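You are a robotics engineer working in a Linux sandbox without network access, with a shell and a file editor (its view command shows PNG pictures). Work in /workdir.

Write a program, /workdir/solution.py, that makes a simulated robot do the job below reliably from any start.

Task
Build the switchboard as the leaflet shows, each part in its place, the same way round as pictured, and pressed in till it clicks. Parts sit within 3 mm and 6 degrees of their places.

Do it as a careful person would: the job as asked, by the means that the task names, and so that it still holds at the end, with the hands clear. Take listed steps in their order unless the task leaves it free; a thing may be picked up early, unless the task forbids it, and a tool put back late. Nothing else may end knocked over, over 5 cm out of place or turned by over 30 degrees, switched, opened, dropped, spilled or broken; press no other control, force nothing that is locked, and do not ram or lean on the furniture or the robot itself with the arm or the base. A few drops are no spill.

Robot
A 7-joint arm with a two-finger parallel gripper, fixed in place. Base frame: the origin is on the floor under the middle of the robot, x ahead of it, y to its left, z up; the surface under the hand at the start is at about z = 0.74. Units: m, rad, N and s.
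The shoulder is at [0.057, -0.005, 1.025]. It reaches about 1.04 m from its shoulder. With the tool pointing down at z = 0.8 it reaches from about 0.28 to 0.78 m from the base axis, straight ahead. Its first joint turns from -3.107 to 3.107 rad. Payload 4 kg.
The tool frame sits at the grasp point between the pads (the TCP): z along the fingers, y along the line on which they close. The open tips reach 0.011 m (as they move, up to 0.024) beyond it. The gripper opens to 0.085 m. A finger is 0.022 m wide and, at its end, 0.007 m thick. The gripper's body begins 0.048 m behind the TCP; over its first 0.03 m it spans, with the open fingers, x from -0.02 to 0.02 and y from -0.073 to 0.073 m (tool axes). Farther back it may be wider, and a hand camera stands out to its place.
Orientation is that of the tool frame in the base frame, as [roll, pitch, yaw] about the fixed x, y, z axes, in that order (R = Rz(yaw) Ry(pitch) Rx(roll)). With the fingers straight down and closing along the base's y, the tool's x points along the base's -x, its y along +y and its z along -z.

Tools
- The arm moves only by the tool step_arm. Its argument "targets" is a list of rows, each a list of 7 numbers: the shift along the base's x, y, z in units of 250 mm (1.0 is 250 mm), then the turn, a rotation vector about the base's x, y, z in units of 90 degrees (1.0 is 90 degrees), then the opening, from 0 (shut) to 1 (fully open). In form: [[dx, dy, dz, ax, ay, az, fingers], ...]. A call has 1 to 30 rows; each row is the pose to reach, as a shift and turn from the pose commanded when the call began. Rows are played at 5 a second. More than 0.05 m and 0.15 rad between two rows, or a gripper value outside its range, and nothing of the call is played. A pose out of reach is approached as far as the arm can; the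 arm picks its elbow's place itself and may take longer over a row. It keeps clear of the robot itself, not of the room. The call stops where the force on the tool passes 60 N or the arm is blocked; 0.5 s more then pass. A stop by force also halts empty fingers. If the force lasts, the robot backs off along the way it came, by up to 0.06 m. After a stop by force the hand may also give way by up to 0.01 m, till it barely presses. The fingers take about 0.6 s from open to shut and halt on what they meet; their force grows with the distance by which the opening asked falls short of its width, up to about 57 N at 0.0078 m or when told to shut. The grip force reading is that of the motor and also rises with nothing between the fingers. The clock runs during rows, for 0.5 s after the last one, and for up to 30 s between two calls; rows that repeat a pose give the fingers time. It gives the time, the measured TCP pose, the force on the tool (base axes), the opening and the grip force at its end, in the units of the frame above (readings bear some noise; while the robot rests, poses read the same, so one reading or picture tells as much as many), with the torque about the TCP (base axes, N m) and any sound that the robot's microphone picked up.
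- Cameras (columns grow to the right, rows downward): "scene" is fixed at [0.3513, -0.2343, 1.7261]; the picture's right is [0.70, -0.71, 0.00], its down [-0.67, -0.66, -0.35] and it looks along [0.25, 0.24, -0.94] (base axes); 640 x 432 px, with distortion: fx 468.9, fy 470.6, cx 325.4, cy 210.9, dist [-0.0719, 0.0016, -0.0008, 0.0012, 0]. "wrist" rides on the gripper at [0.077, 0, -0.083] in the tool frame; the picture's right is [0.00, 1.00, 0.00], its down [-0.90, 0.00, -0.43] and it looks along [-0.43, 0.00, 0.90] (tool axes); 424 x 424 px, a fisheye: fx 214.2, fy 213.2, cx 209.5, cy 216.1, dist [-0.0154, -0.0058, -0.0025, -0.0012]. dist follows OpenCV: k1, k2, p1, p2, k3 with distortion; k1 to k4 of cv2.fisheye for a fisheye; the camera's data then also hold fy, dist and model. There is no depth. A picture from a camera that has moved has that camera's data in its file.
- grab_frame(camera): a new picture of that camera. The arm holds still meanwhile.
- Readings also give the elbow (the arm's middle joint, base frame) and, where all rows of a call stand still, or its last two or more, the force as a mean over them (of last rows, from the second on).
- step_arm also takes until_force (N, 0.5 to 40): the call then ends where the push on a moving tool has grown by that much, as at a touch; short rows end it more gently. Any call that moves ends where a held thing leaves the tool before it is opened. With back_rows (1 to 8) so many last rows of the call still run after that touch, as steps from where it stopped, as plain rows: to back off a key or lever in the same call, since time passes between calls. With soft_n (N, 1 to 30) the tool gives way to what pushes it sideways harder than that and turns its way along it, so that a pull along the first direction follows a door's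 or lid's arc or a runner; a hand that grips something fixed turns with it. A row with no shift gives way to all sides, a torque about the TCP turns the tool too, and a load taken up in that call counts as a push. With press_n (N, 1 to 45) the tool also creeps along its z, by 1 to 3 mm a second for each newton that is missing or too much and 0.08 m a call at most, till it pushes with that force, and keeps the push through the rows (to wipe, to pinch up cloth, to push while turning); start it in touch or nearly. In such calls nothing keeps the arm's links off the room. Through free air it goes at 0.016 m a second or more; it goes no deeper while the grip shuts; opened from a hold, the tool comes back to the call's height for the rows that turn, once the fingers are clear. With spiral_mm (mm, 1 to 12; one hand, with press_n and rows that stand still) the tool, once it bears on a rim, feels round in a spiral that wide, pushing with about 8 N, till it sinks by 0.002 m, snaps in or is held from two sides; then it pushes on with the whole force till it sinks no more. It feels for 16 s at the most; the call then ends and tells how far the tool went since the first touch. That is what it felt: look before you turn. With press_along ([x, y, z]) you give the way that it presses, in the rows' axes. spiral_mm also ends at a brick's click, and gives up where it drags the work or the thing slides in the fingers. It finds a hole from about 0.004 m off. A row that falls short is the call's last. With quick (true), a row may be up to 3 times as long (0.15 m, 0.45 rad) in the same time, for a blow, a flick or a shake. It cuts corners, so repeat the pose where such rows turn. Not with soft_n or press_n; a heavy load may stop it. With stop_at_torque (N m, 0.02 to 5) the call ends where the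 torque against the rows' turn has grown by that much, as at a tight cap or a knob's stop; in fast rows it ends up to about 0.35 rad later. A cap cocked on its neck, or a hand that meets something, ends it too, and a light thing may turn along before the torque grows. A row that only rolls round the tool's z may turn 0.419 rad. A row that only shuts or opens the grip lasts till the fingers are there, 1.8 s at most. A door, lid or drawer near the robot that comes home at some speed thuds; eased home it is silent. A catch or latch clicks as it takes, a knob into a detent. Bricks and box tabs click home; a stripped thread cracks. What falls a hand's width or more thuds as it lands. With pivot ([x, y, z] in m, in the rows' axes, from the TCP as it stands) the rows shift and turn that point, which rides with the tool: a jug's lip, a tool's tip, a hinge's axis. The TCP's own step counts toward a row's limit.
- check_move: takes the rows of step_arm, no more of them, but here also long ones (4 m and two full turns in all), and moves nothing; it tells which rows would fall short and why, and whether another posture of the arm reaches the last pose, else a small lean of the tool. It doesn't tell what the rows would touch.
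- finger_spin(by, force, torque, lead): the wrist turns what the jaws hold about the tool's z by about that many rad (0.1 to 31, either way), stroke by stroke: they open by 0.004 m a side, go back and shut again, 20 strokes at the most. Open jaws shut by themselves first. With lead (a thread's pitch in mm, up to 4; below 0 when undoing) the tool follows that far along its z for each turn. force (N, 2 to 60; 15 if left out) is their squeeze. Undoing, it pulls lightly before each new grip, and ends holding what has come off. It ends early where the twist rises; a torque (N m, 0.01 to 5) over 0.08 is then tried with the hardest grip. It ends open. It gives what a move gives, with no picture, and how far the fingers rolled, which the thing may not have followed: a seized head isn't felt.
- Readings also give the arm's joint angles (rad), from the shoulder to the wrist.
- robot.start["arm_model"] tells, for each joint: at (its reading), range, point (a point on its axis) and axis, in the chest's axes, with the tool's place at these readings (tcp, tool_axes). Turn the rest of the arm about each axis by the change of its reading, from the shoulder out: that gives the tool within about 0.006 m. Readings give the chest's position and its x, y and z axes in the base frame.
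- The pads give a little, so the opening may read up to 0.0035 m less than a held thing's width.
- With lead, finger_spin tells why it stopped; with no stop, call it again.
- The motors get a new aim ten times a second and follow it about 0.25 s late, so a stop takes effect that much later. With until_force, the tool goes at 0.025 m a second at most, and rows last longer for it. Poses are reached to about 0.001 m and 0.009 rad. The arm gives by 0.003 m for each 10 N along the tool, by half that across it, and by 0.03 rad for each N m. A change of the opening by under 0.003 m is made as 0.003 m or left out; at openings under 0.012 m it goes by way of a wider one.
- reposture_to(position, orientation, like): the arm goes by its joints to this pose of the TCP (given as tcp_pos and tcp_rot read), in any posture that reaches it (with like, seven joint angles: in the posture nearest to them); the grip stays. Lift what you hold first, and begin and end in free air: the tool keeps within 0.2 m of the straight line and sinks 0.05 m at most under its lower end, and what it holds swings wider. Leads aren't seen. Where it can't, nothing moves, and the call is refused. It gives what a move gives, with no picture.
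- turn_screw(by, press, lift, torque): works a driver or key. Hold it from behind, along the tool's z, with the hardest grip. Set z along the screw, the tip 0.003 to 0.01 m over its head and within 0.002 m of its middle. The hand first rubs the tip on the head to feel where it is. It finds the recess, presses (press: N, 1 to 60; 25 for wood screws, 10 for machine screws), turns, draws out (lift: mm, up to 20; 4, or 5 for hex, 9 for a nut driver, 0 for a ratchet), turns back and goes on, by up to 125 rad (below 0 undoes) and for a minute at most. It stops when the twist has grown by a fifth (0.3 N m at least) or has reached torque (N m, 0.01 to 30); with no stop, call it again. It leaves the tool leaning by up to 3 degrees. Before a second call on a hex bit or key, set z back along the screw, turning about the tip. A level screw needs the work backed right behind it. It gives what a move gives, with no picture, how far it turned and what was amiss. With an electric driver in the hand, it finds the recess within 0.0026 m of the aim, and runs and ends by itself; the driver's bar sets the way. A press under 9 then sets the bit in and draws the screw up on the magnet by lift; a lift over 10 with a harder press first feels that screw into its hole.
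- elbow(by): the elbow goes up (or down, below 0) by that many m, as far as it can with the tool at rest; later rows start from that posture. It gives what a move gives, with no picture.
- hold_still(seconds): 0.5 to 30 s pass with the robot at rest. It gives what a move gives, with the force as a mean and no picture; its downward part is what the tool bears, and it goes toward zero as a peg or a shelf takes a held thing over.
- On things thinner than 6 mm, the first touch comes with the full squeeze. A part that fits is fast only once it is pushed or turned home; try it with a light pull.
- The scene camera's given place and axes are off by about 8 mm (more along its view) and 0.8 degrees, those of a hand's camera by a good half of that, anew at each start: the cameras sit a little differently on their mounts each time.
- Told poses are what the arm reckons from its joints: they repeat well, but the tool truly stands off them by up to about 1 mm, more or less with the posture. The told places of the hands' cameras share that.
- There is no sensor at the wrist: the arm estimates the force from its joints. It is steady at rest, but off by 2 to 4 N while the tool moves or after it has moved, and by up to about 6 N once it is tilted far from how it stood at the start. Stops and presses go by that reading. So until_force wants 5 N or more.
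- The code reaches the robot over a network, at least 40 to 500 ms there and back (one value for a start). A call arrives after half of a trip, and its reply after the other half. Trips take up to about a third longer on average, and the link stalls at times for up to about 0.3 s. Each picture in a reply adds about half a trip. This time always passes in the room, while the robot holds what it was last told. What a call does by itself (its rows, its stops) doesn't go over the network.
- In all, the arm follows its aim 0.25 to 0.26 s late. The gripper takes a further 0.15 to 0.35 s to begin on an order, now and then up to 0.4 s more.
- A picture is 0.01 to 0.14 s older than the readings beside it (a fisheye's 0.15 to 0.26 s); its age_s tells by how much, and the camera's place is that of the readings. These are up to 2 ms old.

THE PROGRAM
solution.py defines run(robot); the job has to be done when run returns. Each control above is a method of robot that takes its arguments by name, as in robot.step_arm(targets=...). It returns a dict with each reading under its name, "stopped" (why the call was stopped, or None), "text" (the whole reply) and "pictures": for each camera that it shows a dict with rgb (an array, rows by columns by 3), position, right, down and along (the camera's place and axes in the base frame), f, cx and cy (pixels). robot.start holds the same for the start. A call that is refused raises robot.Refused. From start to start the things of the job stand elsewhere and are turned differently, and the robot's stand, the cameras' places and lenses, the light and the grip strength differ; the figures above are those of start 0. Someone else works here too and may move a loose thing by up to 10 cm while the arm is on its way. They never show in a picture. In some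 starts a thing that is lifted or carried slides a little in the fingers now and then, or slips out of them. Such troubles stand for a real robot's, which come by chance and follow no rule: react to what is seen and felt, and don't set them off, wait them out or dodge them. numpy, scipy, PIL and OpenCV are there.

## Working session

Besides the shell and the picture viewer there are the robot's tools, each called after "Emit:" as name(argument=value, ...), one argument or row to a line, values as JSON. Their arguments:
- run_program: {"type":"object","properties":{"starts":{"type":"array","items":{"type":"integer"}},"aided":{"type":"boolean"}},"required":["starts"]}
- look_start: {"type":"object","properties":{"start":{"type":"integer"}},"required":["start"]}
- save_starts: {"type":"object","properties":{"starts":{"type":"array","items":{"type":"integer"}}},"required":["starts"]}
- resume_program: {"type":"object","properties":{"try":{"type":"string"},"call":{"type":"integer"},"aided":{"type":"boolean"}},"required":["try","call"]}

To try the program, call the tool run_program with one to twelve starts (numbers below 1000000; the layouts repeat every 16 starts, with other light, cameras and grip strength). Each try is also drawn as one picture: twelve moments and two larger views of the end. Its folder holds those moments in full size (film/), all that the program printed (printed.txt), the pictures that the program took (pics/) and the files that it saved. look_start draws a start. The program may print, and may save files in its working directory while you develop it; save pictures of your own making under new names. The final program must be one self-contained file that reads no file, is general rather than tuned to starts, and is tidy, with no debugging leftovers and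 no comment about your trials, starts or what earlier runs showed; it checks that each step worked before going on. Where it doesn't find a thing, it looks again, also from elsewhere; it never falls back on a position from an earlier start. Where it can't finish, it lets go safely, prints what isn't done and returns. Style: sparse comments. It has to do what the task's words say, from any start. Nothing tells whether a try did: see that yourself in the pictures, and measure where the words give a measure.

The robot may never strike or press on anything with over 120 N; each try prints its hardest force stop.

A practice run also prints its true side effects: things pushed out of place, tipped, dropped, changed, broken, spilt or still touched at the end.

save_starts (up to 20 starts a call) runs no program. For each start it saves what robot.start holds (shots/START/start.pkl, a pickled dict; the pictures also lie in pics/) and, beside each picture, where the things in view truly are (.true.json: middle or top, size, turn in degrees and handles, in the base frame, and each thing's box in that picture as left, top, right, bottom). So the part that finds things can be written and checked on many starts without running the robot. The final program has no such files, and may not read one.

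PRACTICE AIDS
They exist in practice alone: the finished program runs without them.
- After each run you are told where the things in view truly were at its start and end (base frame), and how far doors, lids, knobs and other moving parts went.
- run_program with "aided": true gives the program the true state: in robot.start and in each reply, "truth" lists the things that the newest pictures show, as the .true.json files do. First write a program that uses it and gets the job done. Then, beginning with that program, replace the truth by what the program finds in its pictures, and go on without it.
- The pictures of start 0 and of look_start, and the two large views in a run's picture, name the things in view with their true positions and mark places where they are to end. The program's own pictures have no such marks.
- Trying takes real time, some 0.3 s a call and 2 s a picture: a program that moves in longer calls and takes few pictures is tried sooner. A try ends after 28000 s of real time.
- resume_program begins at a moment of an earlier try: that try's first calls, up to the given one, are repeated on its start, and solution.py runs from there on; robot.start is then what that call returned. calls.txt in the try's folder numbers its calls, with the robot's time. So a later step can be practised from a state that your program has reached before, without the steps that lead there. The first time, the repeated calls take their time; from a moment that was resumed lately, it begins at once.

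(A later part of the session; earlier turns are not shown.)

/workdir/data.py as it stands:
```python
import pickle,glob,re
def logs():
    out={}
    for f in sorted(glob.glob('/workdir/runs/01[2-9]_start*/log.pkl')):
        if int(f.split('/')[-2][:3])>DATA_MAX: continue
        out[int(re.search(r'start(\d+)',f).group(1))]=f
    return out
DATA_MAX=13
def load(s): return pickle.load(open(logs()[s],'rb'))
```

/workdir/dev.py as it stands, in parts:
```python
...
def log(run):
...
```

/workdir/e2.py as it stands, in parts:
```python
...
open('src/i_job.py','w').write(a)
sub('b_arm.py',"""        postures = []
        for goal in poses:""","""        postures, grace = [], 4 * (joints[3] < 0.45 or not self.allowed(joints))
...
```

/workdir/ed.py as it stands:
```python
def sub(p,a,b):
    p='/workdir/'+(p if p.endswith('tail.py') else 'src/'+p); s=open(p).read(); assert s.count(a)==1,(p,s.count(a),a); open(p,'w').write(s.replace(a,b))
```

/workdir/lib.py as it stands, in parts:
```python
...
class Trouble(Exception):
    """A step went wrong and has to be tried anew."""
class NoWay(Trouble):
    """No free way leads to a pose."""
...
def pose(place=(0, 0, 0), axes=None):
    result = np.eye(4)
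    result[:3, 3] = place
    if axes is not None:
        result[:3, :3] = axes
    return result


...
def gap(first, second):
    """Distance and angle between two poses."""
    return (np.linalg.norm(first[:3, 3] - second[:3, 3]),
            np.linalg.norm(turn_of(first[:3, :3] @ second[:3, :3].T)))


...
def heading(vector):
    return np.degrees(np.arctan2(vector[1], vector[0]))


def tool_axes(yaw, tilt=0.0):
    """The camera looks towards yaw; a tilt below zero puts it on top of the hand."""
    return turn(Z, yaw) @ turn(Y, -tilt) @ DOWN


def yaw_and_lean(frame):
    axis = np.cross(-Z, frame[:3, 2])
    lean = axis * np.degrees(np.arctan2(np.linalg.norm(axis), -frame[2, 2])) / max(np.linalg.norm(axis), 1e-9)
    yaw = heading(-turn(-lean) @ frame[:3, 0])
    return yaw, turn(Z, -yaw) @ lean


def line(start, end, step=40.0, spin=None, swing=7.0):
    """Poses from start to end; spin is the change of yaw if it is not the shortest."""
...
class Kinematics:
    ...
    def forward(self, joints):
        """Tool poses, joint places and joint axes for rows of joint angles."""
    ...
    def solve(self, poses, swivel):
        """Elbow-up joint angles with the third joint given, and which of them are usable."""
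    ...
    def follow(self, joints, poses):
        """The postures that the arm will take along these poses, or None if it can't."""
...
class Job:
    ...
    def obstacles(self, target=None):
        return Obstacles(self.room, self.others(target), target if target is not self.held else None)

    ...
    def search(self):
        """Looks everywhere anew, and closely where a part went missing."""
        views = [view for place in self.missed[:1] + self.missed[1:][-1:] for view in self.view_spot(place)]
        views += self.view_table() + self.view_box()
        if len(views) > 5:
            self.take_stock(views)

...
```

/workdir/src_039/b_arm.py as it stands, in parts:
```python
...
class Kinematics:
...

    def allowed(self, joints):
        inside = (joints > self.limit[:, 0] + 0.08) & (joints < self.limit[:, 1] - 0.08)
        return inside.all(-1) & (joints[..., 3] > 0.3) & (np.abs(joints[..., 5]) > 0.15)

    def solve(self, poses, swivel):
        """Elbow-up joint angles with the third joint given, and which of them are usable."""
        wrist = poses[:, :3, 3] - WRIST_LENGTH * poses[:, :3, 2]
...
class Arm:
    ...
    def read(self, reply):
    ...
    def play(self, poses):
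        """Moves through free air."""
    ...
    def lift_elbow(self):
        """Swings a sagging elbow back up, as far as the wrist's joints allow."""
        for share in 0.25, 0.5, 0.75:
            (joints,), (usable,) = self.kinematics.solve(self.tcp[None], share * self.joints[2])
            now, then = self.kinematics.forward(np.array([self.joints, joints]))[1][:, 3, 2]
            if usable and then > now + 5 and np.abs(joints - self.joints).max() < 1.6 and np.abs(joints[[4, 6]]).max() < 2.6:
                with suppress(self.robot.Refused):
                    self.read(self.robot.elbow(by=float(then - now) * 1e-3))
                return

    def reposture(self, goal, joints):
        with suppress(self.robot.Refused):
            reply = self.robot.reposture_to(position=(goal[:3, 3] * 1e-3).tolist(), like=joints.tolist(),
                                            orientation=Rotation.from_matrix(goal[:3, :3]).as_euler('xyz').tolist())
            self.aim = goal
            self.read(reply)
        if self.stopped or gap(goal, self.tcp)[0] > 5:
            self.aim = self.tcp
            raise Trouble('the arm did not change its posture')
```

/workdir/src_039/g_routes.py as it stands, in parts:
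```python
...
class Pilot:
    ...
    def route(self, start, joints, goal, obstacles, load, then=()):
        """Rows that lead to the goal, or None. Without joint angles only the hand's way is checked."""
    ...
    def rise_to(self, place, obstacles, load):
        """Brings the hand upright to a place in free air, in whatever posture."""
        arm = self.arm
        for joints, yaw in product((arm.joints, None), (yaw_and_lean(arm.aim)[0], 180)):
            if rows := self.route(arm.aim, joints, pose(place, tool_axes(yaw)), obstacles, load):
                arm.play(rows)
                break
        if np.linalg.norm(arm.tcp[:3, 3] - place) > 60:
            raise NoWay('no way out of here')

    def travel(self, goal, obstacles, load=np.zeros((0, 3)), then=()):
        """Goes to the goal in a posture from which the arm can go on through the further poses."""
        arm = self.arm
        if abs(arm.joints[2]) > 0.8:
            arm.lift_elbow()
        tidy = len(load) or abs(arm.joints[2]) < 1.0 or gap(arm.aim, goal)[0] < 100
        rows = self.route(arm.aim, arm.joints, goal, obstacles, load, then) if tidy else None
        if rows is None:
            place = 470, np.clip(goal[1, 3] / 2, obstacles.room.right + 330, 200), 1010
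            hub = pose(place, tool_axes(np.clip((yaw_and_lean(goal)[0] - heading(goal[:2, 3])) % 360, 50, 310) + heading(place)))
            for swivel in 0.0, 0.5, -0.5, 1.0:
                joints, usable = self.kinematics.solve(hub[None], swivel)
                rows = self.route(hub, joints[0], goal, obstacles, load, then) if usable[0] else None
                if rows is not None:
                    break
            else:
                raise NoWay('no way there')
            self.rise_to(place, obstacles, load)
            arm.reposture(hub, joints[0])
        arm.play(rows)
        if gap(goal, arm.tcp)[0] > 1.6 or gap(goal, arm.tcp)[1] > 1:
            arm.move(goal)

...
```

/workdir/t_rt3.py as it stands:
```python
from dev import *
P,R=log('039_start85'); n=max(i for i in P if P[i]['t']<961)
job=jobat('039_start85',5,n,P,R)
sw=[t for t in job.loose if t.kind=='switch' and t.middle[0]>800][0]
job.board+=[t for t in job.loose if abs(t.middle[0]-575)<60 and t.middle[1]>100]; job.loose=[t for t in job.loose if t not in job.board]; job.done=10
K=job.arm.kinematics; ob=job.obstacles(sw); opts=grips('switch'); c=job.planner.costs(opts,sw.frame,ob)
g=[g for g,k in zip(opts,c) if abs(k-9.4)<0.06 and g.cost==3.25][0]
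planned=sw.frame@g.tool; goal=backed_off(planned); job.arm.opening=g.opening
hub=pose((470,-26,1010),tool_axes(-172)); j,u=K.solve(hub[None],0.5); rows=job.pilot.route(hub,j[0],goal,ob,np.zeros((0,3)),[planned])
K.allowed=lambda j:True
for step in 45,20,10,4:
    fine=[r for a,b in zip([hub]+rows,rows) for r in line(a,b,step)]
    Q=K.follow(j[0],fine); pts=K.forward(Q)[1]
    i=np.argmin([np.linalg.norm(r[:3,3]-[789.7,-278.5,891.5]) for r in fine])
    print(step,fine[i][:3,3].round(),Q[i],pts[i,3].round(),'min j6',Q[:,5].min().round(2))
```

```bash
cd /workdir; cat >> t_rt3.py <<'E'
print()
for d in -0.3,-0.2,-0.1,-0.05,0,0.1,0.2:
    j,u=K.solve(hub[None],0.5+d)
    fine=[r for a,b in zip([hub]+rows,rows) for r in line(a,b,40)]
    Q=K.follow(j[0],fine)
    if Q is None: print(d,None); continue
    pts=K.forward(Q)[1]
    i=np.argmin([np.linalg.norm(r[:3,3]-[789.7,-278.5,891.5]) for r in fine])
    print(d,Q[i],pts[i,3].round(),'min j6',Q[:,5].min().round(2),'saddle',np.hypot(Q[:,5],np.cos(Q[:,4])).min().round(2))
E
python t_rt3.py | tail -8; python - <<'E'
import re,glob,numpy as np
q=[]
for f in glob.glob('/workdir/runs/03*/trace.txt'):
    for l in open(f):
        m=re.search(r' q (\[.*?\])',l)
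        if m: q.append((eval(m.group(1)),f,l))
for x in q:
    s=np.hypot(x[0][5],np.cos(x[0][4]))
    if s<0.55 and ('travel' in x[2] or 'feel' in x[2] or 'elbow' in x[2]): print(round(s,2),x[1][14:26],x[2][:170].strip())
E
```

```text
-0.3 [-0.86  1.   -0.74  1.49 -0.92 -0.21  1.54] [ 283. -272. 1256.] min j6 -0.36 saddle 0.52
-0.2 None
-0.1 None
-0.05 None
0 [-0.47  0.85 -0.01  1.51 -2.09  0.28  2.3 ] [ 339. -149. 1302.] min j6 0.2 saddle 0.27
0.1 [-0.41  0.85  0.1   1.51 -2.04  0.34  2.19] [ 349. -130. 1302.] min j6 0.3 saddle 0.33
0.2 [-0.33  0.86  0.23  1.52 -2.02  0.41  2.1 ] [ 359. -109. 1300.] min j6 0.38 saddle 0.39
0.54 039_start86/ 492.9  feel  [405.7,116.3,764.9 y-43 l-0,-46] -> False tcp [405.5,116.2,764.5 y-43 l-0,-46] F [-0.0, 3.0, 0.0] w 57.9 clicks 0 q [1.4, 1.0, 0.6, 2.3, 1.1, 0.3, 0.3]  (0.
0.54 036_start73/ 862.6   lift_elbow  -> None tcp [414.1,187.9,837.3 y44 l4,-20] F [1.0, 1.0, -1.0] w 58.0 clicks 0 q [-0.4, 0.6, -0.9, 2.2, 1.1, 0.3, 2.5]  (0.0s)
0.4 031_start56/ 299.3  travel  [411.9,176.5,834.4 y70 l-0,-35]    -> None tcp [411.6,176.2,835.1 y70 l-0,-35] F [-1.0, 0.0, -1.0] w 46.4 clicks 0 q [-0.2, 0.6, -0.4, 2.4, -1.6, 0.4, -0.
0.41 036_start100 292.3  travel  [414.0,176.6,833.6 y70 l-0,-35]    -> None tcp [413.7,176.4,833.6 y70 l-0,-35] F [0.0, -2.0, -2.0] w 45.2 clicks 0 q [-0.2, 0.5, -0.3, 2.3, -1.5, 0.4, -0.
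0.41 031_start62/ 1162.9  feel  [373.2,210.1,767.1 y91 l-0,-36] -> False tcp [373.8,210.0,766.8 y91 l-0,-36] F [-0.0, -1.0, 1.0] w 57.6 clicks 0 q [-0.2, 0.8, -0.3, 2.3, -1.5, 0.4, -0.2]
0.46 039_start83/ 270.8  travel  [709.9,-123.8,827.4 y142 l0,46]  -> None tcp [710.2,-123.5,827.4 y142 l-0,46] F [-1.0, -1.0, 2.0] w 58.8 clicks 0 q [0.1, 0.8, 0.2, 1.8, 1.8, 0.4, -2.4]
0.42 036_start77/ 144.6  travel  [647.5,-226.8,832.4 y169 l0,36]  -> None tcp [647.1,-227.1,832.0 y168 l-0,36] F [-1.0, 2.0, 1.0] w 58.3 clicks 0 q [-0.2, 0.7, 0.4, 1.8, -1.7, 0.4, 1.7]
0.55 031_start58/ 806.1  feel  [707.7,-268.8,767.1 y173 l0,36] -> False tcp [708.1,-268.7,767.2 y173 l-0,36] F [2.0, -1.0, 1.0] w 58.9 clicks 0 q [-0.6, 1.0, -0.2, 1.5, -1.0, 0.1, 1.4]  (
0.53 032_start65/ 973.3  feel  [799.3,-380.9,765.2 y-8 l-0,-44] -> False tcp [799.5,-380.8,765.1 y-8 l0,-44] F [-0.0, -0.0, 1.0] w 57.6 clicks 0 q [-0.5, 1.2, 0.3, 1.1, -1.4, 0.5, -1.6]
0.55 036_start74/ 991.9  feel  [709.1,-267.8,767.1 y172 l0,36] -> False tcp [708.8,-268.2,767.5 y172 l0,36] F [0.0, -1.0, 0.0] w 58.0 clicks 0 q [-0.6, 1.0, -0.2, 1.6, -1.0, 0.1, 1.4]  (0
0.54 039_start87/ 169.5  feel  [405.1,116.5,764.9 y-44 l0,-46] -> False tcp [405.0,116.5,765.4 y-44 l0,-46] F [-1.0, 1.0, 0.0] w 58.1 clicks 0 q [1.3, 0.9, 0.5, 2.3, 1.2, 0.4, 0.2]  (0.0s
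0.46 032_start67/ 274.3  travel  [710.9,-123.0,827.4 y142 l-0,46]  -> None tcp [710.5,-123.1,827.1 y142 l0,46] F [1.0, 2.0, -2.0] w 58.4 clicks 0 q [0.2, 0.8, 0.2, 1.8, 1.8, 0.4, -2.4]  (
0.51 032_start67/ 278.6  feel  [724.9,-134.5,764.9 y141 l0,46] -> False tcp [725.7,-134.3,764.6 y141 l0,46] F [-2.0, 2.0, -2.0] w 58.4 clicks 0 q [0.1, 1.0, 0.2, 1.7, 1.9, 0.4, -2.6]  (0.
0.34 032_start66/ 978.0  travel  [779.5,-208.5,832.3 y-8 l-5,-40]  -> None tcp [778.9,-207.9,831.9 y-8 l-5,-40] F [0.0, -2.0, 3.0] w 47.6 clicks 0 q [-0.6, 1.0, -0.5, 1.4, 1.4, 0.3, 2.1]
0.2 032_start66/ 981.7  feel  [795.5,-214.9,768.4 y-8 l-5,-40] -> False tcp [795.9,-214.5,768.1 y-8 l-5,-40] F [-1.0, -2.0, 3.0] w 47.6 clicks 0 q [-0.5, 1.1, -0.4, 1.4, 1.6, 0.2, 1.9]
0.5 032_start66/ 998.3  feel  [372.2,161.1,767.4 y92 l-5,-40] -> False tcp [372.3,161.3,767.9 y92 l-5,-40] F [1.0, -1.0, -0.0] w 34.4 clicks 0 q [-0.3, 0.8, -0.3, 2.4, -1.5, 0.5, 0.1]  (
0.4 031_start57/ 796.0  travel  [357.7,200.9,832.4 y78 l-0,-36]  -> None tcp [357.8,201.3,832.3 y78 l0,-36] F [1.0, -1.0, 2.0] w 57.6 clicks 0 q [-0.2, 0.5, -0.3, 2.4, -1.6, 0.4, -0.3]
0.33 031_start61/ 155.1  travel  [647.3,-228.5,832.4 y169 l-0,36]  -> None tcp [647.0,-228.4,832.2 y169 l0,36] F [1.0, 1.0, -1.0] w 58.5 clicks 0 q [-0.2, 0.7, 0.3, 1.8, -1.7, 0.3, 1.8]
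```

```bash
cd /workdir; cat > e3.py <<'E'
from ed import sub
sub('b_arm.py','''    def allowed(self, joints):
        inside = (joints > self.limit[:, 0] + 0.08) & (joints < self.limit[:, 1] - 0.08)
        return inside.all(-1) & (joints[..., 3] > 0.3) & (np.abs(joints[..., 5]) > 0.15)
''','''    def allowed(self, joints):
        """Whether postures keep off the joints' limits and off the singularities, where the elbow may swing either way."""
        inside = (joints > self.limit[:, 0] + 0.08) & (joints < self.limit[:, 1] - 0.08)
        elbow, roll, bend = joints[..., 3], joints[..., 4], joints[..., 5]
        return inside.all(-1) & (elbow > 0.3) & (np.abs(bend) > 0.15) & (np.hypot(bend, np.cos(roll)) > 0.37)
''')
sub('b_arm.py','''            if usable and then > now + 5 and np.abs(joints - self.joints).max() < 1.6 and np.abs(joints[[4, 6]]).max() < 2.6:
''','''            usable &= joints[5] > 0.5 and np.abs(joints[[4, 6]]).max() < 2.6
            if usable and then > now + 5 and np.abs(joints - self.joints).max() < 1.6:
''')
sub('b_arm.py','''    def reposture(self, goal, joints):
        with''','''    def reposture(self, goal, joints):
        """Changes the posture, if the robot finds a way to it."""
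        with''')
sub('b_arm.py','''        if self.stopped or gap(goal, self.tcp)[0] > 5:
            self.aim = self.tcp
            raise Trouble('the arm did not change its posture')''','''            if self.stopped or gap(goal, self.tcp)[0] > 5:
                self.aim = self.tcp
                raise Trouble('the arm was stopped while it changed its posture')''')
sub('g_routes.py','''    def travel(self, goal, obstacles, load=np.zeros((0, 3)), then=()):''','''    def route_from_hub(self, goal, obstacles, load, then):
        """Takes a posture in free air from which there is a route to the goal, and returns that route."""
        arm, place = self.arm, (470, np.clip(goal[1, 3] / 2, obstacles.room.right + 330, 200), 1010)
        hub = pose(place, tool_axes(np.clip((yaw_and_lean(goal)[0] - heading(goal[:2, 3])) % 360, 50, 310) + heading(place)))
        for swivel in 0.0, 0.5, -0.5, 1.0:
            (joints,), (usable,) = self.kinematics.solve(hub[None], swivel)
            if usable and self.route(hub, joints, goal, obstacles, load, then):
                self.rise_to(place, obstacles, load)
                arm.reposture(hub, joints)
                if rows := self.route(arm.aim, arm.joints, goal, obstacles, load, then):
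                    return rows
        raise NoWay('no way there')

    def travel(self, goal, obstacles, load=np.zeros((0, 3)), then=()):''')
s=open('src/g_routes.py').read(); a=s.index("        if rows is None:\n            place = 470"); b=s.index("        arm.play(rows)\n        if gap(goal")
s=s[:a]+s[b:].replace("        arm.play(rows)\n        if gap(goal","        arm.play(rows or self.route_from_hub(goal, obstacles, load, then))\n        if gap(goal",1)
open('src/g_routes.py','w').write(s)
E
python e3.py; ./build.sh; sed -n 130,175p src/g_routes.py; cat t_loop.py | head -60
```

```text
        arm = self.arm
        for joints, yaw in product((arm.joints, None), (yaw_and_lean(arm.aim)[0], 180)):
            if rows := self.route(arm.aim, joints, pose(place, tool_axes(yaw)), obstacles, load):
                arm.play(rows)
                break
        if np.linalg.norm(arm.tcp[:3, 3] - place) > 60:
            raise NoWay('no way out of here')

    def route_from_hub(self, goal, obstacles, load, then):
        """Takes a posture in free air from which there is a route to the goal, and returns that route."""
        arm, place = self.arm, (470, np.clip(goal[1, 3] / 2, obstacles.room.right + 330, 200), 1010)
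        hub = pose(place, tool_axes(np.clip((yaw_and_lean(goal)[0] - heading(goal[:2, 3])) % 360, 50, 310) + heading(place)))
        for swivel in 0.0, 0.5, -0.5, 1.0:
            (joints,), (usable,) = self.kinematics.solve(hub[None], swivel)
            if usable and self.route(hub, joints, goal, obstacles, load, then):
                self.rise_to(place, obstacles, load)
                arm.reposture(hub, joints)
                if rows := self.route(arm.aim, arm.joints, goal, obstacles, load, then):
                    return rows
        raise NoWay('no way there')

    def travel(self, goal, obstacles, load=np.zeros((0, 3)), then=()):
        """Goes to the goal in a posture from which the arm can go on through the further poses."""
        arm = self.arm
        if abs(arm.joints[2]) > 0.8:
            arm.lift_elbow()
        tidy = len(load) or abs(arm.joints[2]) < 1.0 or gap(arm.aim, goal)[0] < 100
        rows = self.route(arm.aim, arm.joints, goal, obstacles, load, then) if tidy else None
        arm.play(rows or self.route_from_hub(goal, obstacles, load, then))
        if gap(goal, arm.tcp)[0] > 1.6 or gap(goal, arm.tcp)[1] > 1:
            arm.move(goal)

    def effort(self, poses, obstacles):
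        """How awkward each pose is for the arm; infinite where it is out of reach."""
        efforts = np.full(len(poses), np.inf)
        for swivel in 0.0, 0.5, -0.5:
            todo = np.nonzero(np.isinf(efforts))[0]
            if len(todo):
                joints, usable = self.kinematics.solve(poses[todo], swivel)
                usable &= (obstacles.room_for_arm(self.kinematics, joints) > 0) & (np.abs(joints[:, [4, 6]]) < 2.85).all(1)
                strain = (4 * abs(swivel) + 6 * np.maximum(0.7 - joints[:, 3], 0) + 6 * np.maximum(0.5 - joints[:, 5], 0)
                          + 3 * np.maximum(np.abs(joints[:, [4, 6]]) - 2.2, 0).sum(1))
                efforts[todo[usable]] = strain[usable]
        return efforts
from dev import *
import sys
run,s,n=sys.argv[1],int(sys.argv[2]),int(sys.argv[3]); sv=range(int(sys.argv[4]),int(sys.argv[5])); nb=int(sys.argv[6])
P,R=log(run); job=jobat(run,s,n,P,R,sv); T=job.loose; thing=T[-1]; job.board+=T[:nb]; job.loose=T[nb:]; job.done=nb
print([(t.kind,t.middle.round()) for t in job.others()])
ob=job.obstacles(thing); pl=job.planner; print('spot',pl.free_spot(ob))
O=grips(thing.kind); here=pl.costs(O,thing.frame,ob); print('here',np.isfinite(here).sum(),{(O[i].width) for i in np.nonzero(np.isfinite(here))[0]})
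rests=pl.resting_poses(thing.kind,attitudes(thing.kind)[:3],ob)
there=np.array([pl.costs(O,f,ob) for f in rests]); F=np.isfinite(there)
print(F.sum(1)); A=np.array([F[i*8:i*8+8].any(0) for i in range(3)]+[np.isfinite(here)]).astype(int); print(A@A.T)
r=pl.plan(thing,job.seat(),ob); print(r and (r[0].width,row(r[1]),r[2]))
cv2.imwrite('v/a.png',cv2.applyColorMap(np.uint8(np.clip(ob.heights*2.5,0,255))[::-1,::-1],cv2.COLORMAP_VIRIDIS))
```

```bash
cd /workdir; grep -n "knob" runs/039_start86/trace.txt | tail -5 | cut -c1-100; awk '/choose  knob/{f=1} f' runs/039_start86/trace.txt | cut -c1-250 | tail -62
```

```text
631:1330.7   refit_held <knob [612.7, 55.5, 834.5] up[-0.01, 0.01, 1.0] yaw 61 m 0.54>  [612.6,52.6,
632:1330.7  aim  [612.0,55.5,797.2 y60 l0,0] -> [612.0,55.5,797.2 y60 l0,0] [611.9,52.5,828.4 y90 l-
636:1339.7   refit_held <knob [611.7, 55.3, 834.0] up[0.0, -0.0, 1.0] yaw 60 m 0.82>  [611.5,52.3,85
637:1339.7  aim  [612.0,55.5,797.2 y60 l0,0] -> [612.0,55.5,797.2 y60 l0,0] [612.0,52.5,827.9 y90 l-
645:1354.2 press  <knob [612.0, 55.5, 804.7] up[0.0, 0.0, 1.0] yaw 60 m 0.00>
1278.1 choose  knob [612.0,55.5,797.2 y-90 l-0,-0] -> <knob [880.6, -373.6, 747.5] up[0.0, 0.0, 1.0] yaw 111 m 0.76> <grip y w24 o33 c5.8 skew> [374.0,146.0,740.0 y66 l0,0] False  (1.0s)
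1278.1 pick  <knob [880.6, -373.6, 747.5] up[0.0, 0.0, 1.0] yaw 111 m 0.76> <grip y w24 o33 c5.8 skew>
1280.5  fingers  33 -> None tcp [569.7,100.5,854.9 y90 l1,1] F [-1.0, 1.0, -1.0] w 32.6 clicks 0 q [0.6, 0.8, 0.7, 1.5, -0.5, 1.1, -1.4]  (0.0s)
1284.7  travel  [860.5,-361.9,836.2 y150 l0,35]  -> None tcp [860.5,-361.7,835.4 y150 l-0,35] F [0.0, 1.0, 0.0] w 32.6 clicks 0 q [-0.3, 1.2, 0.3, 0.6, -0.3, 0.7, -0.0]  (0.0s)
1284.7  refit <knob [880.6, -373.6, 747.5] up[0.0, 0.0, 1.0] yaw 111 m 0.00>   -> True <knob [879.4, -373.8, 747.5] up[0.0, 0.0, 1.0] yaw 110 m 0.84> pic 117 TRUE d [-1.4, -0.2, -0.5] yaw 135.0 tilt 0 lead 0.00 (0.0s)
1288.4  feel  [871.7,-369.3,770.7 y150 l0,35] -> False tcp [871.6,-369.5,770.8 y150 l-0,35] F [-0.0, 1.0, -0.0] w 32.6 clicks 0 q [-0.3, 1.4, 0.3, 0.5, -0.3, 0.7, -0.1]  (0.0s)
1288.4  refit <knob [879.4, -373.8, 747.5] up[0.0, 0.0, 1.0] yaw 110 m 0.00>   -> True <knob [878.5, -374.0, 747.5] up[0.0, 0.0, 1.0] yaw 110 m 0.75> pic 118 TRUE d [-0.5, -0.0, -0.5] yaw 135.0 tilt 0 lead 0.00 (0.0s)
1290.0  fingers  0 -> None tcp [871.6,-369.4,770.8 y150 l-0,35] F [-1.0, 1.0, 0.0] w 23.7 clicks 0 q [-0.3, 1.4, 0.3, 0.5, -0.3, 0.7, -0.1]  (0.0s)
1292.1 lay  [374.0,146.0,740.0 y66 l0,0] 33
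1298.4  travel  [367.9,168.5,836.3 y105 l-0,35]    -> None tcp [368.5,167.9,836.7 y105 l0,35] F [-0.0, 0.0, 0.0] w 23.7 clicks 0 q [1.7, 1.1, 1.3, 1.9, -0.5, 1.0, -1.4]  (0.0s)
1301.7  feel  [371.6,154.7,769.8 y105 l-0,35] -> False tcp [371.1,154.6,770.0 y105 l0,35] F [0.0, -0.0, 0.0] w 23.7 clicks 0 q [1.6, 1.2, 1.2, 2.0, -0.7, 0.9, -1.4]  (0.0s)
1303.5  fingers  33 -> None tcp [371.1,154.6,770.1 y105 l0,35] F [0.0, -0.0, 1.0] w 33.3 clicks 0 q [1.6, 1.2, 1.2, 2.0, -0.7, 0.9, -1.4]  (0.0s)
1304.8 choose  knob [612.0,55.5,797.2 y-90 l-0,-0] -> <knob [374.0, 146.0, 747.5] up[0.0, 0.0, 1.0] yaw 66 m 0.84> <grip y w24.0 o38.0 c0.2> [612.0,55.5,797.2 y60 l0,0] True  (0.3s)
1304.8 pick  <knob [374.0, 146.0, 747.5] up[0.0, 0.0, 1.0] yaw 66 m 0.84> <grip y w24.0 o38.0 c0.2>
1306.3  fingers  38.0 -> None tcp [367.5,167.9,835.6 y105 l0,35] F [0.0, 2.0, -0.0] w 38.1 clicks 0 q [1.7, 1.1, 1.3, 1.9, -0.6, 1.0, -1.4]  (0.0s)
1309.1   lift_elbow  -> None tcp [368.1,168.7,835.3 y105 l-0,35] F [-1.0, 2.0, -1.0] w 38.1 clicks 0 q [1.2, 0.7, 0.4, 1.9, 0.3, 0.9, -2.4]  (0.0s)
1311.7  travel  [374.0,146.0,838.2 y96 l0,0]  -> None tcp [373.8,146.1,838.0 y95 l0,0] F [-2.0, -0.0, 0.0] w 38.1 clicks 0 q [0.6, 0.4, 0.2, 2.1, -0.1, 0.6, -1.8]  (0.0s)
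1311.7  refit <knob [374.0, 146.0, 747.5] up[0.0, 0.0, 1.0] yaw 66 m 0.00>   -> True <knob [374.0, 147.0, 747.5] up[0.0, 0.0, 1.0] yaw 66 m 0.85> pic 119 TRUE d [-1.0, -1.0, -0.5] yaw 90.0 tilt 0 lead 0.00 (0.0s)
1315.4  feel  [374.0,147.0,768.2 y96 l0,0] -> False tcp [374.3,147.0,767.7 y96 l0,0] F [-0.0, -0.0, -1.0] w 38.1 clicks 0 q [0.5, 0.6, 0.1, 2.2, -0.2, 0.4, -1.7]  (0.0s)
1315.4  refit <knob [374.0, 147.0, 747.5] up[0.0, 0.0, 1.0] yaw 66 m 0.00>   -> True <knob [373.7, 147.8, 747.5] up[0.0, 0.0, 1.0] yaw 66 m 0.82> pic 120 TRUE d [-0.7, -1.8, -0.5] yaw 90.0 tilt 0 lead 0.00 (0.0s)
1317.2  fingers  0 -> None tcp [374.2,147.1,768.0 y96 l-0,-0] F [-2.0, 1.0, -0.0] w 23.7 clicks 0 q [0.5, 0.6, 0.1, 2.2, -0.2, 0.4, -1.7]  (0.0s)
1318.6 insert  [612.0,55.5,797.2 y60 l0,0] <grip y w24.0 o38.0 c0.2>
1321.7  travel  [612.0,55.5,855.2 y90 l-0,-0]    -> None tcp [611.9,55.1,855.6 y90 l-0,-0] F [-0.0, 0.0, -2.0] w 23.7 clicks 0 q [0.2, 0.8, 0.2, 1.4, -0.2, 1.0, -1.5]  (0.0s)
1321.7   refit_held <knob [612.0, 55.0, 835.1] up[0.0, -0.0, 1.0] yaw 60 m 0.85>  [611.9,55.1,855.6 y90 l-0,-0] -> True <knob [612.2, 58.0, 832.4] up[0.0, -0.0, 1.0] yaw 60 m 0.54> pic 121 TRUE d [-0.2, -3.0, 2.6] yaw 84.0 tilt 0 lead 0.00 (0.1s)
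1321.7  aim  [612.0,55.5,797.2 y60 l0,0] -> [612.0,55.5,797.2 y60 l0,0] [611.8,52.5,827.8 y90 l-0,-0] hand <knob [612.2, 58.0, 832.4] up[0.0, -0.0, 1.0] yaw 60 m 0.54> tcp [611.9,55.1,855.6 y90 l-0,-0] (0.1s)
1324.9  feel  [611.8,52.5,827.8 y90 l-0,-0] -> True tcp [612.0,53.2,835.5 y90 l-0,-0] F [-2.0, -0.0, -0.0] w 23.7 clicks 0 q [0.2, 0.8, 0.2, 1.4, -0.2, 1.0, -1.5] stopped in row 1: the force on the tool changed by as much a (0.0s)
1326.9  push  18 -> None tcp [612.2,53.0,835.4 y90 l-0,-1] F [-2.0, -1.0, 18.0] w 23.7 clicks 0 q [0.2, 0.8, 0.2, 1.4, -0.2, 1.0, -1.5]  (0.0s)
1330.7  travel  [611.8,52.5,857.8 y90 l-0,-0]    -> None tcp [612.6,52.6,857.7 y90 l0,-0] F [-2.0, -0.0, 0.0] w 23.7 clicks 0 q [0.2, 0.8, 0.2, 1.4, -0.2, 1.0, -1.5]  (0.0s)
1330.7   refit_held <knob [612.7, 55.5, 834.5] up[-0.01, 0.01, 1.0] yaw 61 m 0.54>  [612.6,52.6,857.7 y90 l0,-0] -> True <knob [612.5, 55.5, 834.0] up[-0.01, 0.0, 1.0] yaw 61 m 0.82> pic 122 TRUE d [-0.5, -3.5, 3.0] yaw 84.0 tilt 0 lead 0.00 (0.1s)
1330.7  aim  [612.0,55.5,797.2 y60 l0,0] -> [612.0,55.5,797.2 y60 l0,0] [611.9,52.5,828.4 y90 l-0,-0] hand <knob [612.5, 55.5, 834.0] up[-0.01, 0.0, 1.0] yaw 61 m 0.82> tcp [612.6,52.6,857.7 y90 l0,-0] (0.1s)
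1334.0  feel  [611.9,52.5,828.4 y90 l-0,-0] -> True tcp [611.8,52.6,835.5 y90 l-0,-1] F [0.0, 1.0, 1.0] w 23.7 clicks 0 q [0.2, 0.8, 0.2, 1.4, -0.2, 1.0, -1.5] stopped in row 1: the force on the tool changed by as much a (0.0s)
1335.9  push  21 -> None tcp [611.4,52.3,835.4 y90 l-1,-1] F [-1.0, -1.0, 20.0] w 23.7 clicks 0 q [0.2, 0.8, 0.2, 1.4, -0.2, 0.9, -1.5]  (0.0s)
1339.7  travel  [611.9,52.5,858.4 y90 l-0,-0]    -> None tcp [611.5,52.3,857.7 y90 l-0,-0] F [-3.0, -2.0, -2.0] w 23.7 clicks 0 q [0.2, 0.7, 0.2, 1.4, -0.2, 1.0, -1.5]  (0.0s)
1339.7   refit_held <knob [611.7, 55.3, 834.0] up[0.0, -0.0, 1.0] yaw 60 m 0.82>  [611.5,52.3,857.7 y90 l-0,-0] -> True <knob [611.5, 55.2, 834.5] up[0.0, -0.0, 1.0] yaw 60 m 0.83> pic 123 TRUE d [-0.5, -3.2, 2.5] yaw 84.0 tilt 1 lead 0.00 (0.1s)
1339.7  aim  [612.0,55.5,797.2 y60 l0,0] -> [612.0,55.5,797.2 y60 l0,0] [612.0,52.5,827.9 y90 l-0,-0] hand <knob [611.5, 55.2, 834.5] up[0.0, -0.0, 1.0] yaw 60 m 0.83> tcp [611.5,52.3,857.7 y90 l-0,-0] (0.1s)
1343.0  feel  [612.0,52.5,827.9 y90 l-0,-0] -> True tcp [612.7,51.9,835.3 y90 l-0,-0] F [-2.0, 0.0, 0.0] w 23.7 clicks 0 q [0.2, 0.8, 0.2, 1.4, -0.2, 1.0, -1.5] stopped in row 1: the force on the tool changed by as much a (0.0s)
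1350.2   ## the tool went since the first touch: [-0.0009, 0.0042, -0.0108]
1350.2   ## heard: snap
1350.2   ## stopped stopped in row 7: it sank and bears again, or is held from two sides; the commanded pose is now the measured one
1350.2  push  24 -> None tcp [611.5,56.2,824.4 y90 l-0,-0] F [-1.0, 0.0, 0.0] w 23.7 clicks 1 q [0.2, 0.8, 0.2, 1.4, -0.2, 0.9, -1.5] stopped in row 7: it sank and bears again, or is held from t (0.0s)
1351.2  ## heard: pop
1353.0  fingers  30.5 -> None tcp [611.4,56.2,836.0 y90 l-0,0] F [-1.0, 0.0, -1.0] w 30.4 clicks 1 q [0.2, 0.8, 0.2, 1.4, -0.2, 1.0, -1.5]  (0.0s)
1354.2 press  <knob [612.0, 55.5, 804.7] up[0.0, 0.0, 1.0] yaw 60 m 0.00>
1355.8  fingers  0 -> None tcp [612.2,56.0,867.3 y90 l0,-0] F [-1.0, 1.0, -2.0] w 0.0 clicks 1 q [0.2, 0.7, 0.2, 1.4, -0.2, 1.1, -1.5]  (0.0s)
1357.4  travel  [612.0,55.5,866.5 y90 l0,0]  -> None tcp [612.9,55.4,866.9 y90 l0,-0] F [-1.0, 2.0, -2.0] w 0.0 clicks 1 q [0.2, 0.7, 0.2, 1.4, -0.2, 1.1, -1.5]  (0.0s)
1359.7  feel  [612.0,55.5,835.5 y90 l0,0] -> False tcp [611.8,55.6,837.8 y90 l0,-0] F [-0.0, -0.0, 3.0] w 0.0 clicks 1 q [0.2, 0.8, 0.2, 1.4, -0.2, 1.0, -1.5]  (0.0s)
1361.9  push  17  -> None tcp [612.0,55.6,836.9 y90 l-1,0] F [-1.0, -1.0, 15.0] w 0.0 clicks 1 q [0.2, 0.8, 0.2, 1.4, -0.2, 1.0, -1.5]  (0.0s)
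1364.0 fasten 
1364.0  press  <cover [575.8, 100.3, 789.2] up[0.0, 0.0, 1.0] yaw 90 m 0.00>
1365.0   fingers  0 -> None tcp [608.2,55.4,875.8 y90 l0,0] F [-0.0, 0.0, 0.0] w 0.0 clicks 0 q [0.2, 0.7, 0.2, 1.4, -0.2, 1.1, -1.5]  (0.0s)
1366.8   travel  [575.8,100.3,847.5 y90 l0,0]  -> None tcp [576.3,100.2,846.9 y90 l0,0] F [0.0, 0.0, -1.0] w 0.0 clicks 0 q [0.3, 0.7, 0.2, 1.5, -0.2, 0.9, -1.6]  (0.0s)
1369.1   feel  [575.8,100.3,816.5 y90 l0,0] -> False tcp [575.9,100.5,818.6 y90 l-0,-0] F [-3.0, -0.0, 4.0] w 0.0 clicks 0 q [0.3, 0.8, 0.2, 1.5, -0.2, 0.9, -1.6]  (0.0s)
1371.3   push  17  -> None tcp [576.2,100.4,818.4 y90 l-1,-0] F [-2.0, -0.0, 17.0] w 0.0 clicks 0 q [0.3, 0.8, 0.2, 1.5, -0.2, 0.9, -1.6]  (0.0s)
1373.5   push  21  -> None tcp [576.3,100.5,818.4 y90 l-0,0] F [-1.0, 2.0, 20.0] w 0.0 clicks 0 q [0.3, 0.8, 0.2, 1.5, -0.2, 0.9, -1.6]  (0.0s)
1375.7   push  25  -> None tcp [576.8,100.5,818.4 y90 l-0,-0] F [-3.0, 2.0, 25.0] w 0.0 clicks 0 q [0.3, 0.8, 0.2, 1.5, -0.2, 0.9, -1.6]  (0.0s)
1377.9    ## heard: snap
1377.9   push  29  -> None tcp [576.3,100.2,817.4 y90 l1,-0] F [-2.0, 1.0, 28.0] w 0.0 clicks 1 q [0.3, 0.8, 0.2, 1.5, -0.2, 0.9, -1.6]  (0.0s)
1384.9 travel  [450.0,30.0,1020.0 y180 l0,0]  -> None tcp [449.3,29.7,1019.6 y-180 l0,0] F [-2.0, 1.0, -0.0] w 0.0 clicks 1 q [0.1, 0.2, -0.0, 1.7, 0.0, 1.2, -0.1]  (0.0s)
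```

```bash
cd /workdir; cat > t_fs.py <<'E'
from dev import *
P,R=log('039_start83'); last=None
for n in sorted(P):
    for t in P[n]['truth'] or []:
        if t['name']=='fitting stand':
            c=(np.round(np.array(t['centre'])*1e3).tolist(),t['yaw'])
            if c!=last: print(n,P[n]['t'],c,t.get('size')); last=c
            lt=P[n]['t']
E
python t_fs.py
```

```text
0 7.2 ([585.0, 273.0, 752.0], -90.0) [0.044, 0.18, 0.024]
79 937.7 ([583.0, 273.0, 752.0], -91.0) [0.044, 0.18, 0.024]
```

```bash
cd /workdir; cat src/f_search.py | sed -n 110,202p; awk '$1>840 && $1<940' runs/039_start83/trace.txt | cut -c1-200 | grep -v "push\|refit\|fingers"
```

```text
def discover(kinds, views, known, room, floor, area, hints=()):
    """New things of these kinds in the area or at the hinted poses, the best matches first."""
    for view in views:
        view.explain(known)
    screens = [thing for thing in known if thing.kind == 'box']
    screen = np.maximum(cv2.dilate(room.cards, disc(5)), surface(known))
    margin = cv2.dilate(np.uint8(area), disc(4))
    found = []
    for thing in (Thing(hint.kind, hint.frame, hint.lead) for hint in hints if hint.kind in kinds):
        near = best_views(views, np.r_[thing.middle[:2], thing.top], screen)
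        fixed = [other for other in known if np.linalg.norm(other.middle - thing.middle) < 120]
        if near and polish(thing, near, fixed, come_to_rest(thing)) > 0.6:
            way_round(thing, near, fixed)
            found.append(thing)
    for place in seeds(kinds, views, floor, area)[:60 if kinds[0] in SMALL else 3]:
        near = best_views(views, place + 12 * Z, screen)
        if near and all(np.linalg.norm((place - thing.middle)[:2]) > 20 for thing in found if thing.match > 0.6):
            choices = [(total * polish(thing, near, screens, place[2] < TABLE + 2), thing)
                       for total, thing in identify(kinds, near, place)]
            thing = max(choices, key=lambda choice: choice[0])[1]
            if thing.match > 0.35 and margin[map_cells(thing.middle)]:
                thing = leaning(thing, near, screens)
                way_round(thing, near, screens)
                found.append(thing)
    things = []
    for thing in sorted(found, key=lambda thing: -thing.match):
        rivals = things + [other for other in known if other.kind in SMALL and thing.kind in SMALL]
        if not any(overlaps(thing, other) or overlaps(other, thing) for other in rivals):
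            things.append(thing)
    return things


def face_gland(box, views):
    """Turns the pose of the box so that its cable gland is where the leaflet shows it."""
    def merit(frame):
        gland = Thing('gland', frame)
        near = best_views(views, gland.middle, surface([box]))
        return evidence(gland.model, near, frame[None])[1][0] if near else -1

    box.frame = max(box.frame, box.frame @ pose(axes=turn(Z, 180)), key=merit)


def come_to_rest(thing):
    """Makes the pose exact if the part lies on the bare table; tells whether it does."""
    axes = max(attitudes(thing.kind), key=lambda axes: axes[2] @ thing.frame[2, :3])
    if thing.kind not in SMALL or axes[2] @ thing.frame[2, :3] < 0.985:
        return False
    rest = resting(thing.kind, turn(Z, heading((thing.frame[:3, :3] @ axes.T)[:, 0])) @ axes, np.r_[thing.middle[:2], TABLE])
    level = abs(spot(rest, thing.model.middle)[2] - thing.middle[2]) < 3
    if level:
        thing.frame = rest
    return level


def refit(thing, view, others):
    """Corrects a part's pose from one close picture; tells whether the part is there."""
    level = come_to_rest(thing)
    moved = Thing(thing.kind, settle(thing.model, [view], thing.frame[None], [4, 4, 0, 0, 0, 5], 3)[0][0])
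    choices = [Thing(thing.kind, thing.frame), moved]
    for choice in choices:
        polish(choice, [view], others, level)
    if max(choice.match for choice in choices) < 0.65 and level:
        for _, choice in identify([thing.kind], [view], np.r_[moved.middle[:2], TABLE]):
            choice.match = polish(choice, [view], others, level) - 0.1
            choices.append(choice)
    best = leaning(max(choices, key=lambda choice: choice.match), [view], others)
    before, thing.match = thing.frame, best.match
    thing.frame = nearest_pose(thing.kind, best.frame, before, 90 if thing.kind in WIDE else 180)
    if gap(thing.frame, before)[1] > 30:
        thing.lead = 0.0
    if thing.frame[2, 2] > 0.5:
        way_round(thing, [view], others)
    thing.frame = nearest_pose(thing.kind, thing.frame, before)
    come_to_rest(thing)
    return best.match > 0.38


def refit_held(thing, view, tcp):
    """Corrects the pose of a part that may have slid or turned between the pads; tells whether it matches."""
    axes, choices = tcp[:3, :3], []
    # One picture hardly tells distance, so a part counts as slid straight down unless another pose is clearly better.
    for slack, swing, handicap in (0, 0, 0.0), (2, 0, 0.22), (2, 3 if thing.kind in SMALL else 1, 0.1):
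        for frame in thing.frame, settle(thing.model, [view], thing.frame[None], [slack, 0, 2, 0, swing, 0], 3, axes)[0][0]:
            choice = Thing(thing.kind, frame)
            motion, _, share = fit_edges([choice], [view], pose(spot(tcp, [0, 0, 15]), axes),
                                         [0.3 + slack, 0.3, 3, 0.15, 0.15 + 2 * swing, 0.15], (6, 4, 3, 2, 1.5))
            choice.frame, choice.match = motion @ frame, share - handicap
            if not swing or gap(choice.frame, thing.frame)[1] > 1.5 * swing:
                choices.append(choice)
    best = max(choices, key=lambda choice: choice.match)
    thing.frame, thing.match = best.frame, best.match
    way_round(thing, [view])
    return best.match > 0.3
 840.3  feel  [721.6,279.7,786.0 y-158 l-38,22] 5 -> False tcp [720.7,280.0,785.4 y-158 l-38,22] F [-2.0, 1.0, 1.0] w 0.0 clicks 0 q [-0.0, 1.2, -0.3, 1.0, -0.6, 0.9, 0.7]  (0.0s)
 844.0 choose  fuse [538.8,133.3,765.6 y-90 l-0,0] -> <fuse [744.8, 260.7, 750.6] up[1.0, 0.0, 0.07] yaw 67 m 0.82> <grip z w42 o51 c5.8 skew> [356.3,141.7,749.3 y-158 l10,0] False  (1.0s)
 844.0 pick  <fuse [744.8, 260.7, 750.6] up[1.0, 0.0, 0.07] yaw 67 m 0.82> <grip z w42 o51 c5.8 skew>
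 849.9  travel  [747.1,260.9,839.3 y170 l0,5]  -> None tcp [747.2,261.2,838.5 y170 l-0,5] F [-1.0, 0.0, 0.0] w 50.8 clicks 0 q [0.4, 1.2, 0.3, 0.4, -0.3, 1.4, -0.5]  (0.0s)
 849.9 choose  fuse [538.8,133.3,765.6 y-90 l-0,0] -> <fuse [740.0, 257.6, 750.6] up[1.0, 0.0, 0.07] yaw 66 m 0.82> <grip x w0 o0 c0.0> [726.9,307.7,749.3 y66 l10,0] False  (2.1s)
 849.9 drag  <fuse [740.0, 257.6, 750.6] up[1.0, 0.0, 0.07] yaw 66 m 0.82> <grip x w0 o0 c0.0> [726.9,307.7,749.3 y66 l10,0]
 857.0  travel  [740.0,209.1,831.2 y180 l-40,0]  -> None tcp [739.9,209.4,831.2 y-180 l-40,-0] F [-1.0, 2.0, 1.0] w 0.0 clicks 0 q [-0.0, 1.2, -0.1, 0.8, -0.6, 1.2, 0.2]  (0.0s)
 861.2  feel  [740.2,246.5,783.7 y180 l-40,-0] 5 -> False tcp [739.6,246.7,783.7 y180 l-40,-0] F [-2.0, 0.0, 0.0] w 0.0 clicks 0 q [0.0, 1.3, -0.1, 0.8, -0.6, 1.1, 0.2]  (0.0s)
 864.9 choose  fuse [538.8,133.3,765.6 y-90 l-0,0] -> <fuse [720.3, 291.4, 750.6] up[1.0, 0.0, 0.07] yaw 65 m 0.82> <grip y w0 o0 c0.0> [747.3,272.2,749.3 y65 l10,0] False  (1.9s)
 864.9 drag  <fuse [720.3, 291.4, 750.6] up[1.0, 0.0, 0.07] yaw 65 m 0.82> <grip y w0 o0 c0.0> [747.3,272.2,749.3 y65 l10,0]
 871.9  travel  [718.9,267.4,851.9 y-79 l8,40]  -> None tcp [718.5,267.7,852.4 y-79 l8,40] F [-2.0, -0.0, 1.0] w 0.0 clicks 0 q [-0.1, 1.2, -0.5, 0.9, -0.3, 1.1, 1.8]  (0.0s)
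 876.1  feel  [725.6,280.8,786.9 y-78 l8,40] 5 -> False tcp [725.5,281.2,786.2 y-77 l9,40] F [-1.0, 1.0, 2.0] w 0.0 clicks 0 q [-0.1, 1.3, -0.5, 0.8, -0.3, 1.0, 1.8]  (0.0s)
 879.8 choose  fuse [538.8,133.3,765.6 y-90 l-0,0] -> <fuse [740.9, 252.8, 750.6] up[1.0, 0.0, 0.07] yaw 67 m 0.85> <grip y w52 o61 c7.9 skew> [365.3,132.4,749.3 y-113 l10,0] False  (1.0s)
 879.8 pick  <fuse [740.9, 252.8, 750.6] up[1.0, 0.0, 0.07] yaw 67 m 0.85> <grip y w52 o61 c7.9 skew>
 882.7  travel !! NoWay no way there
 882.7 choose  fuse [538.8,133.3,765.6 y-90 l-0,0] -> <fuse [740.9, 252.8, 750.6] up[1.0, 0.0, 0.07] yaw 67 m 0.85> <grip z w46 o55 c8.4 skew> [356.2,141.8,749.3 y-158 l10,0] False  (0.9s)
 882.7 pick  <fuse [740.9, 252.8, 750.6] up[1.0, 0.0, 0.07] yaw 67 m 0.85> <grip z w46 o55 c8.4 skew>
 892.2  travel  [743.2,253.1,838.7 y180 l-0,5]  -> None tcp [743.6,252.9,838.4 y-180 l-0,5] F [-0.0, -1.0, 2.0] w 54.9 clicks 0 q [0.4, 1.2, 0.3, 0.5, -0.3, 1.4, -0.3]  (0.1s)
 892.2 choose  fuse [538.8,133.3,765.6 y-90 l-0,0] -> <fuse [735.3, 253.4, 750.6] up[1.0, 0.0, 0.07] yaw 66 m 0.85> <grip y w0 o0 c0.0> [731.9,307.5,749.3 y66 l10,0] False  (2.1s)
 892.2 drag  <fuse [735.3, 253.4, 750.6] up[1.0, 0.0, 0.07] yaw 66 m 0.85> <grip y w0 o0 c0.0> [731.9,307.5,749.3 y66 l10,0]
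 901.0   rise_to  470 127.77375392569397 1010   -> None tcp [469.5,127.4,1010.1 y-180 l-0,0] F [0.0, 0.0, 1.0] w 0.0 clicks 0 q [0.6, 0.3, 0.4, 1.6, -0.1, 1.2, -0.2]  (0.0s)
 907.7   reposture  [470.0,127.8,1010.0 y71 l0,0]  -> None tcp [469.9,128.0,1009.6 y71 l0,0] F [-2.0, -1.0, 2.0] w 0.0 clicks 0 q [0.3, 0.3, 0.0, 1.6, -0.0, 1.2, -2.2]  (0.0s)
 911.4  travel  [735.9,255.5,858.0 y75 l-0,-10]  -> None tcp [735.9,255.6,857.8 y75 l0,-10] F [-2.0, 1.0, 1.0] w 0.0 clicks 0 q [0.3, 1.1, -0.0, 0.6, -0.1, 1.4, -2.1]  (0.3s)
 915.6  feel  [737.3,259.9,786.4 y75 l0,-10] 5 -> False tcp [736.6,259.7,786.1 y75 l0,-10] F [-2.0, -0.0, 2.0] w 0.0 clicks 0 q [0.3, 1.2, -0.0, 0.6, -0.2, 1.2, -2.1]  (0.0s)
 919.3 choose  fuse [538.8,133.3,765.6 y-90 l-0,0] -> <fuse [725.2, 292.2, 750.6] up[1.0, 0.0, 0.07] yaw 66 m 0.85> <grip x w0 o0 c0.0> [703.8,279.4,749.3 y66 l10,0] False  (1.7s)
 919.3 drag  <fuse [725.2, 292.2, 750.6] up[1.0, 0.0, 0.07] yaw 66 m 0.85> <grip x w0 o0 c0.0> [703.8,279.4,749.3 y66 l10,0]
 926.1  travel  [725.2,243.7,831.2 y180 l-40,0]  -> None tcp [725.0,243.1,831.0 y180 l-40,0] F [-1.0, 0.0, 1.0] w 0.0 clicks 0 q [-0.2, 1.2, -0.8, 0.9, 0.0, 1.1, -0.1]  (0.0s)
 930.1  feel  [725.6,275.4,783.7 y180 l-40,0] 5 -> False tcp [725.4,275.9,783.3 y180 l-40,0] F [-1.0, -0.0, 0.0] w 0.0 clicks 0 q [-0.1, 1.3, -0.7, 0.8, 0.0, 1.0, -0.1]  (0.0s)
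 933.8 choose  fuse [538.8,133.3,765.6 y-90 l-0,0] -> <fuse [697.3, 257.4, 750.6] up[1.0, 0.0, 0.07] yaw 66 m 0.85> <grip z w0 o0 c0.0> [724.3,307.5,749.3 y66 l10,0] False  (1.9s)
 933.8 drag  <fuse [697.3, 257.4, 750.6] up[1.0, 0.0, 0.07] yaw 66 m 0.85> <grip z w0 o0 c0.0> [724.3,307.5,749.3 y66 l10,0]
 937.7  travel  [690.6,209.2,833.0 y176 l-40,-11]  -> None tcp [690.6,209.6,832.9 y176 l-40,-11] F [-1.0, 0.0, 1.0] w 0.0 clicks 0 q [-0.2, 1.3, -0.7, 0.8, -0.0, 1.3, -0.1]  (0.0s)
```

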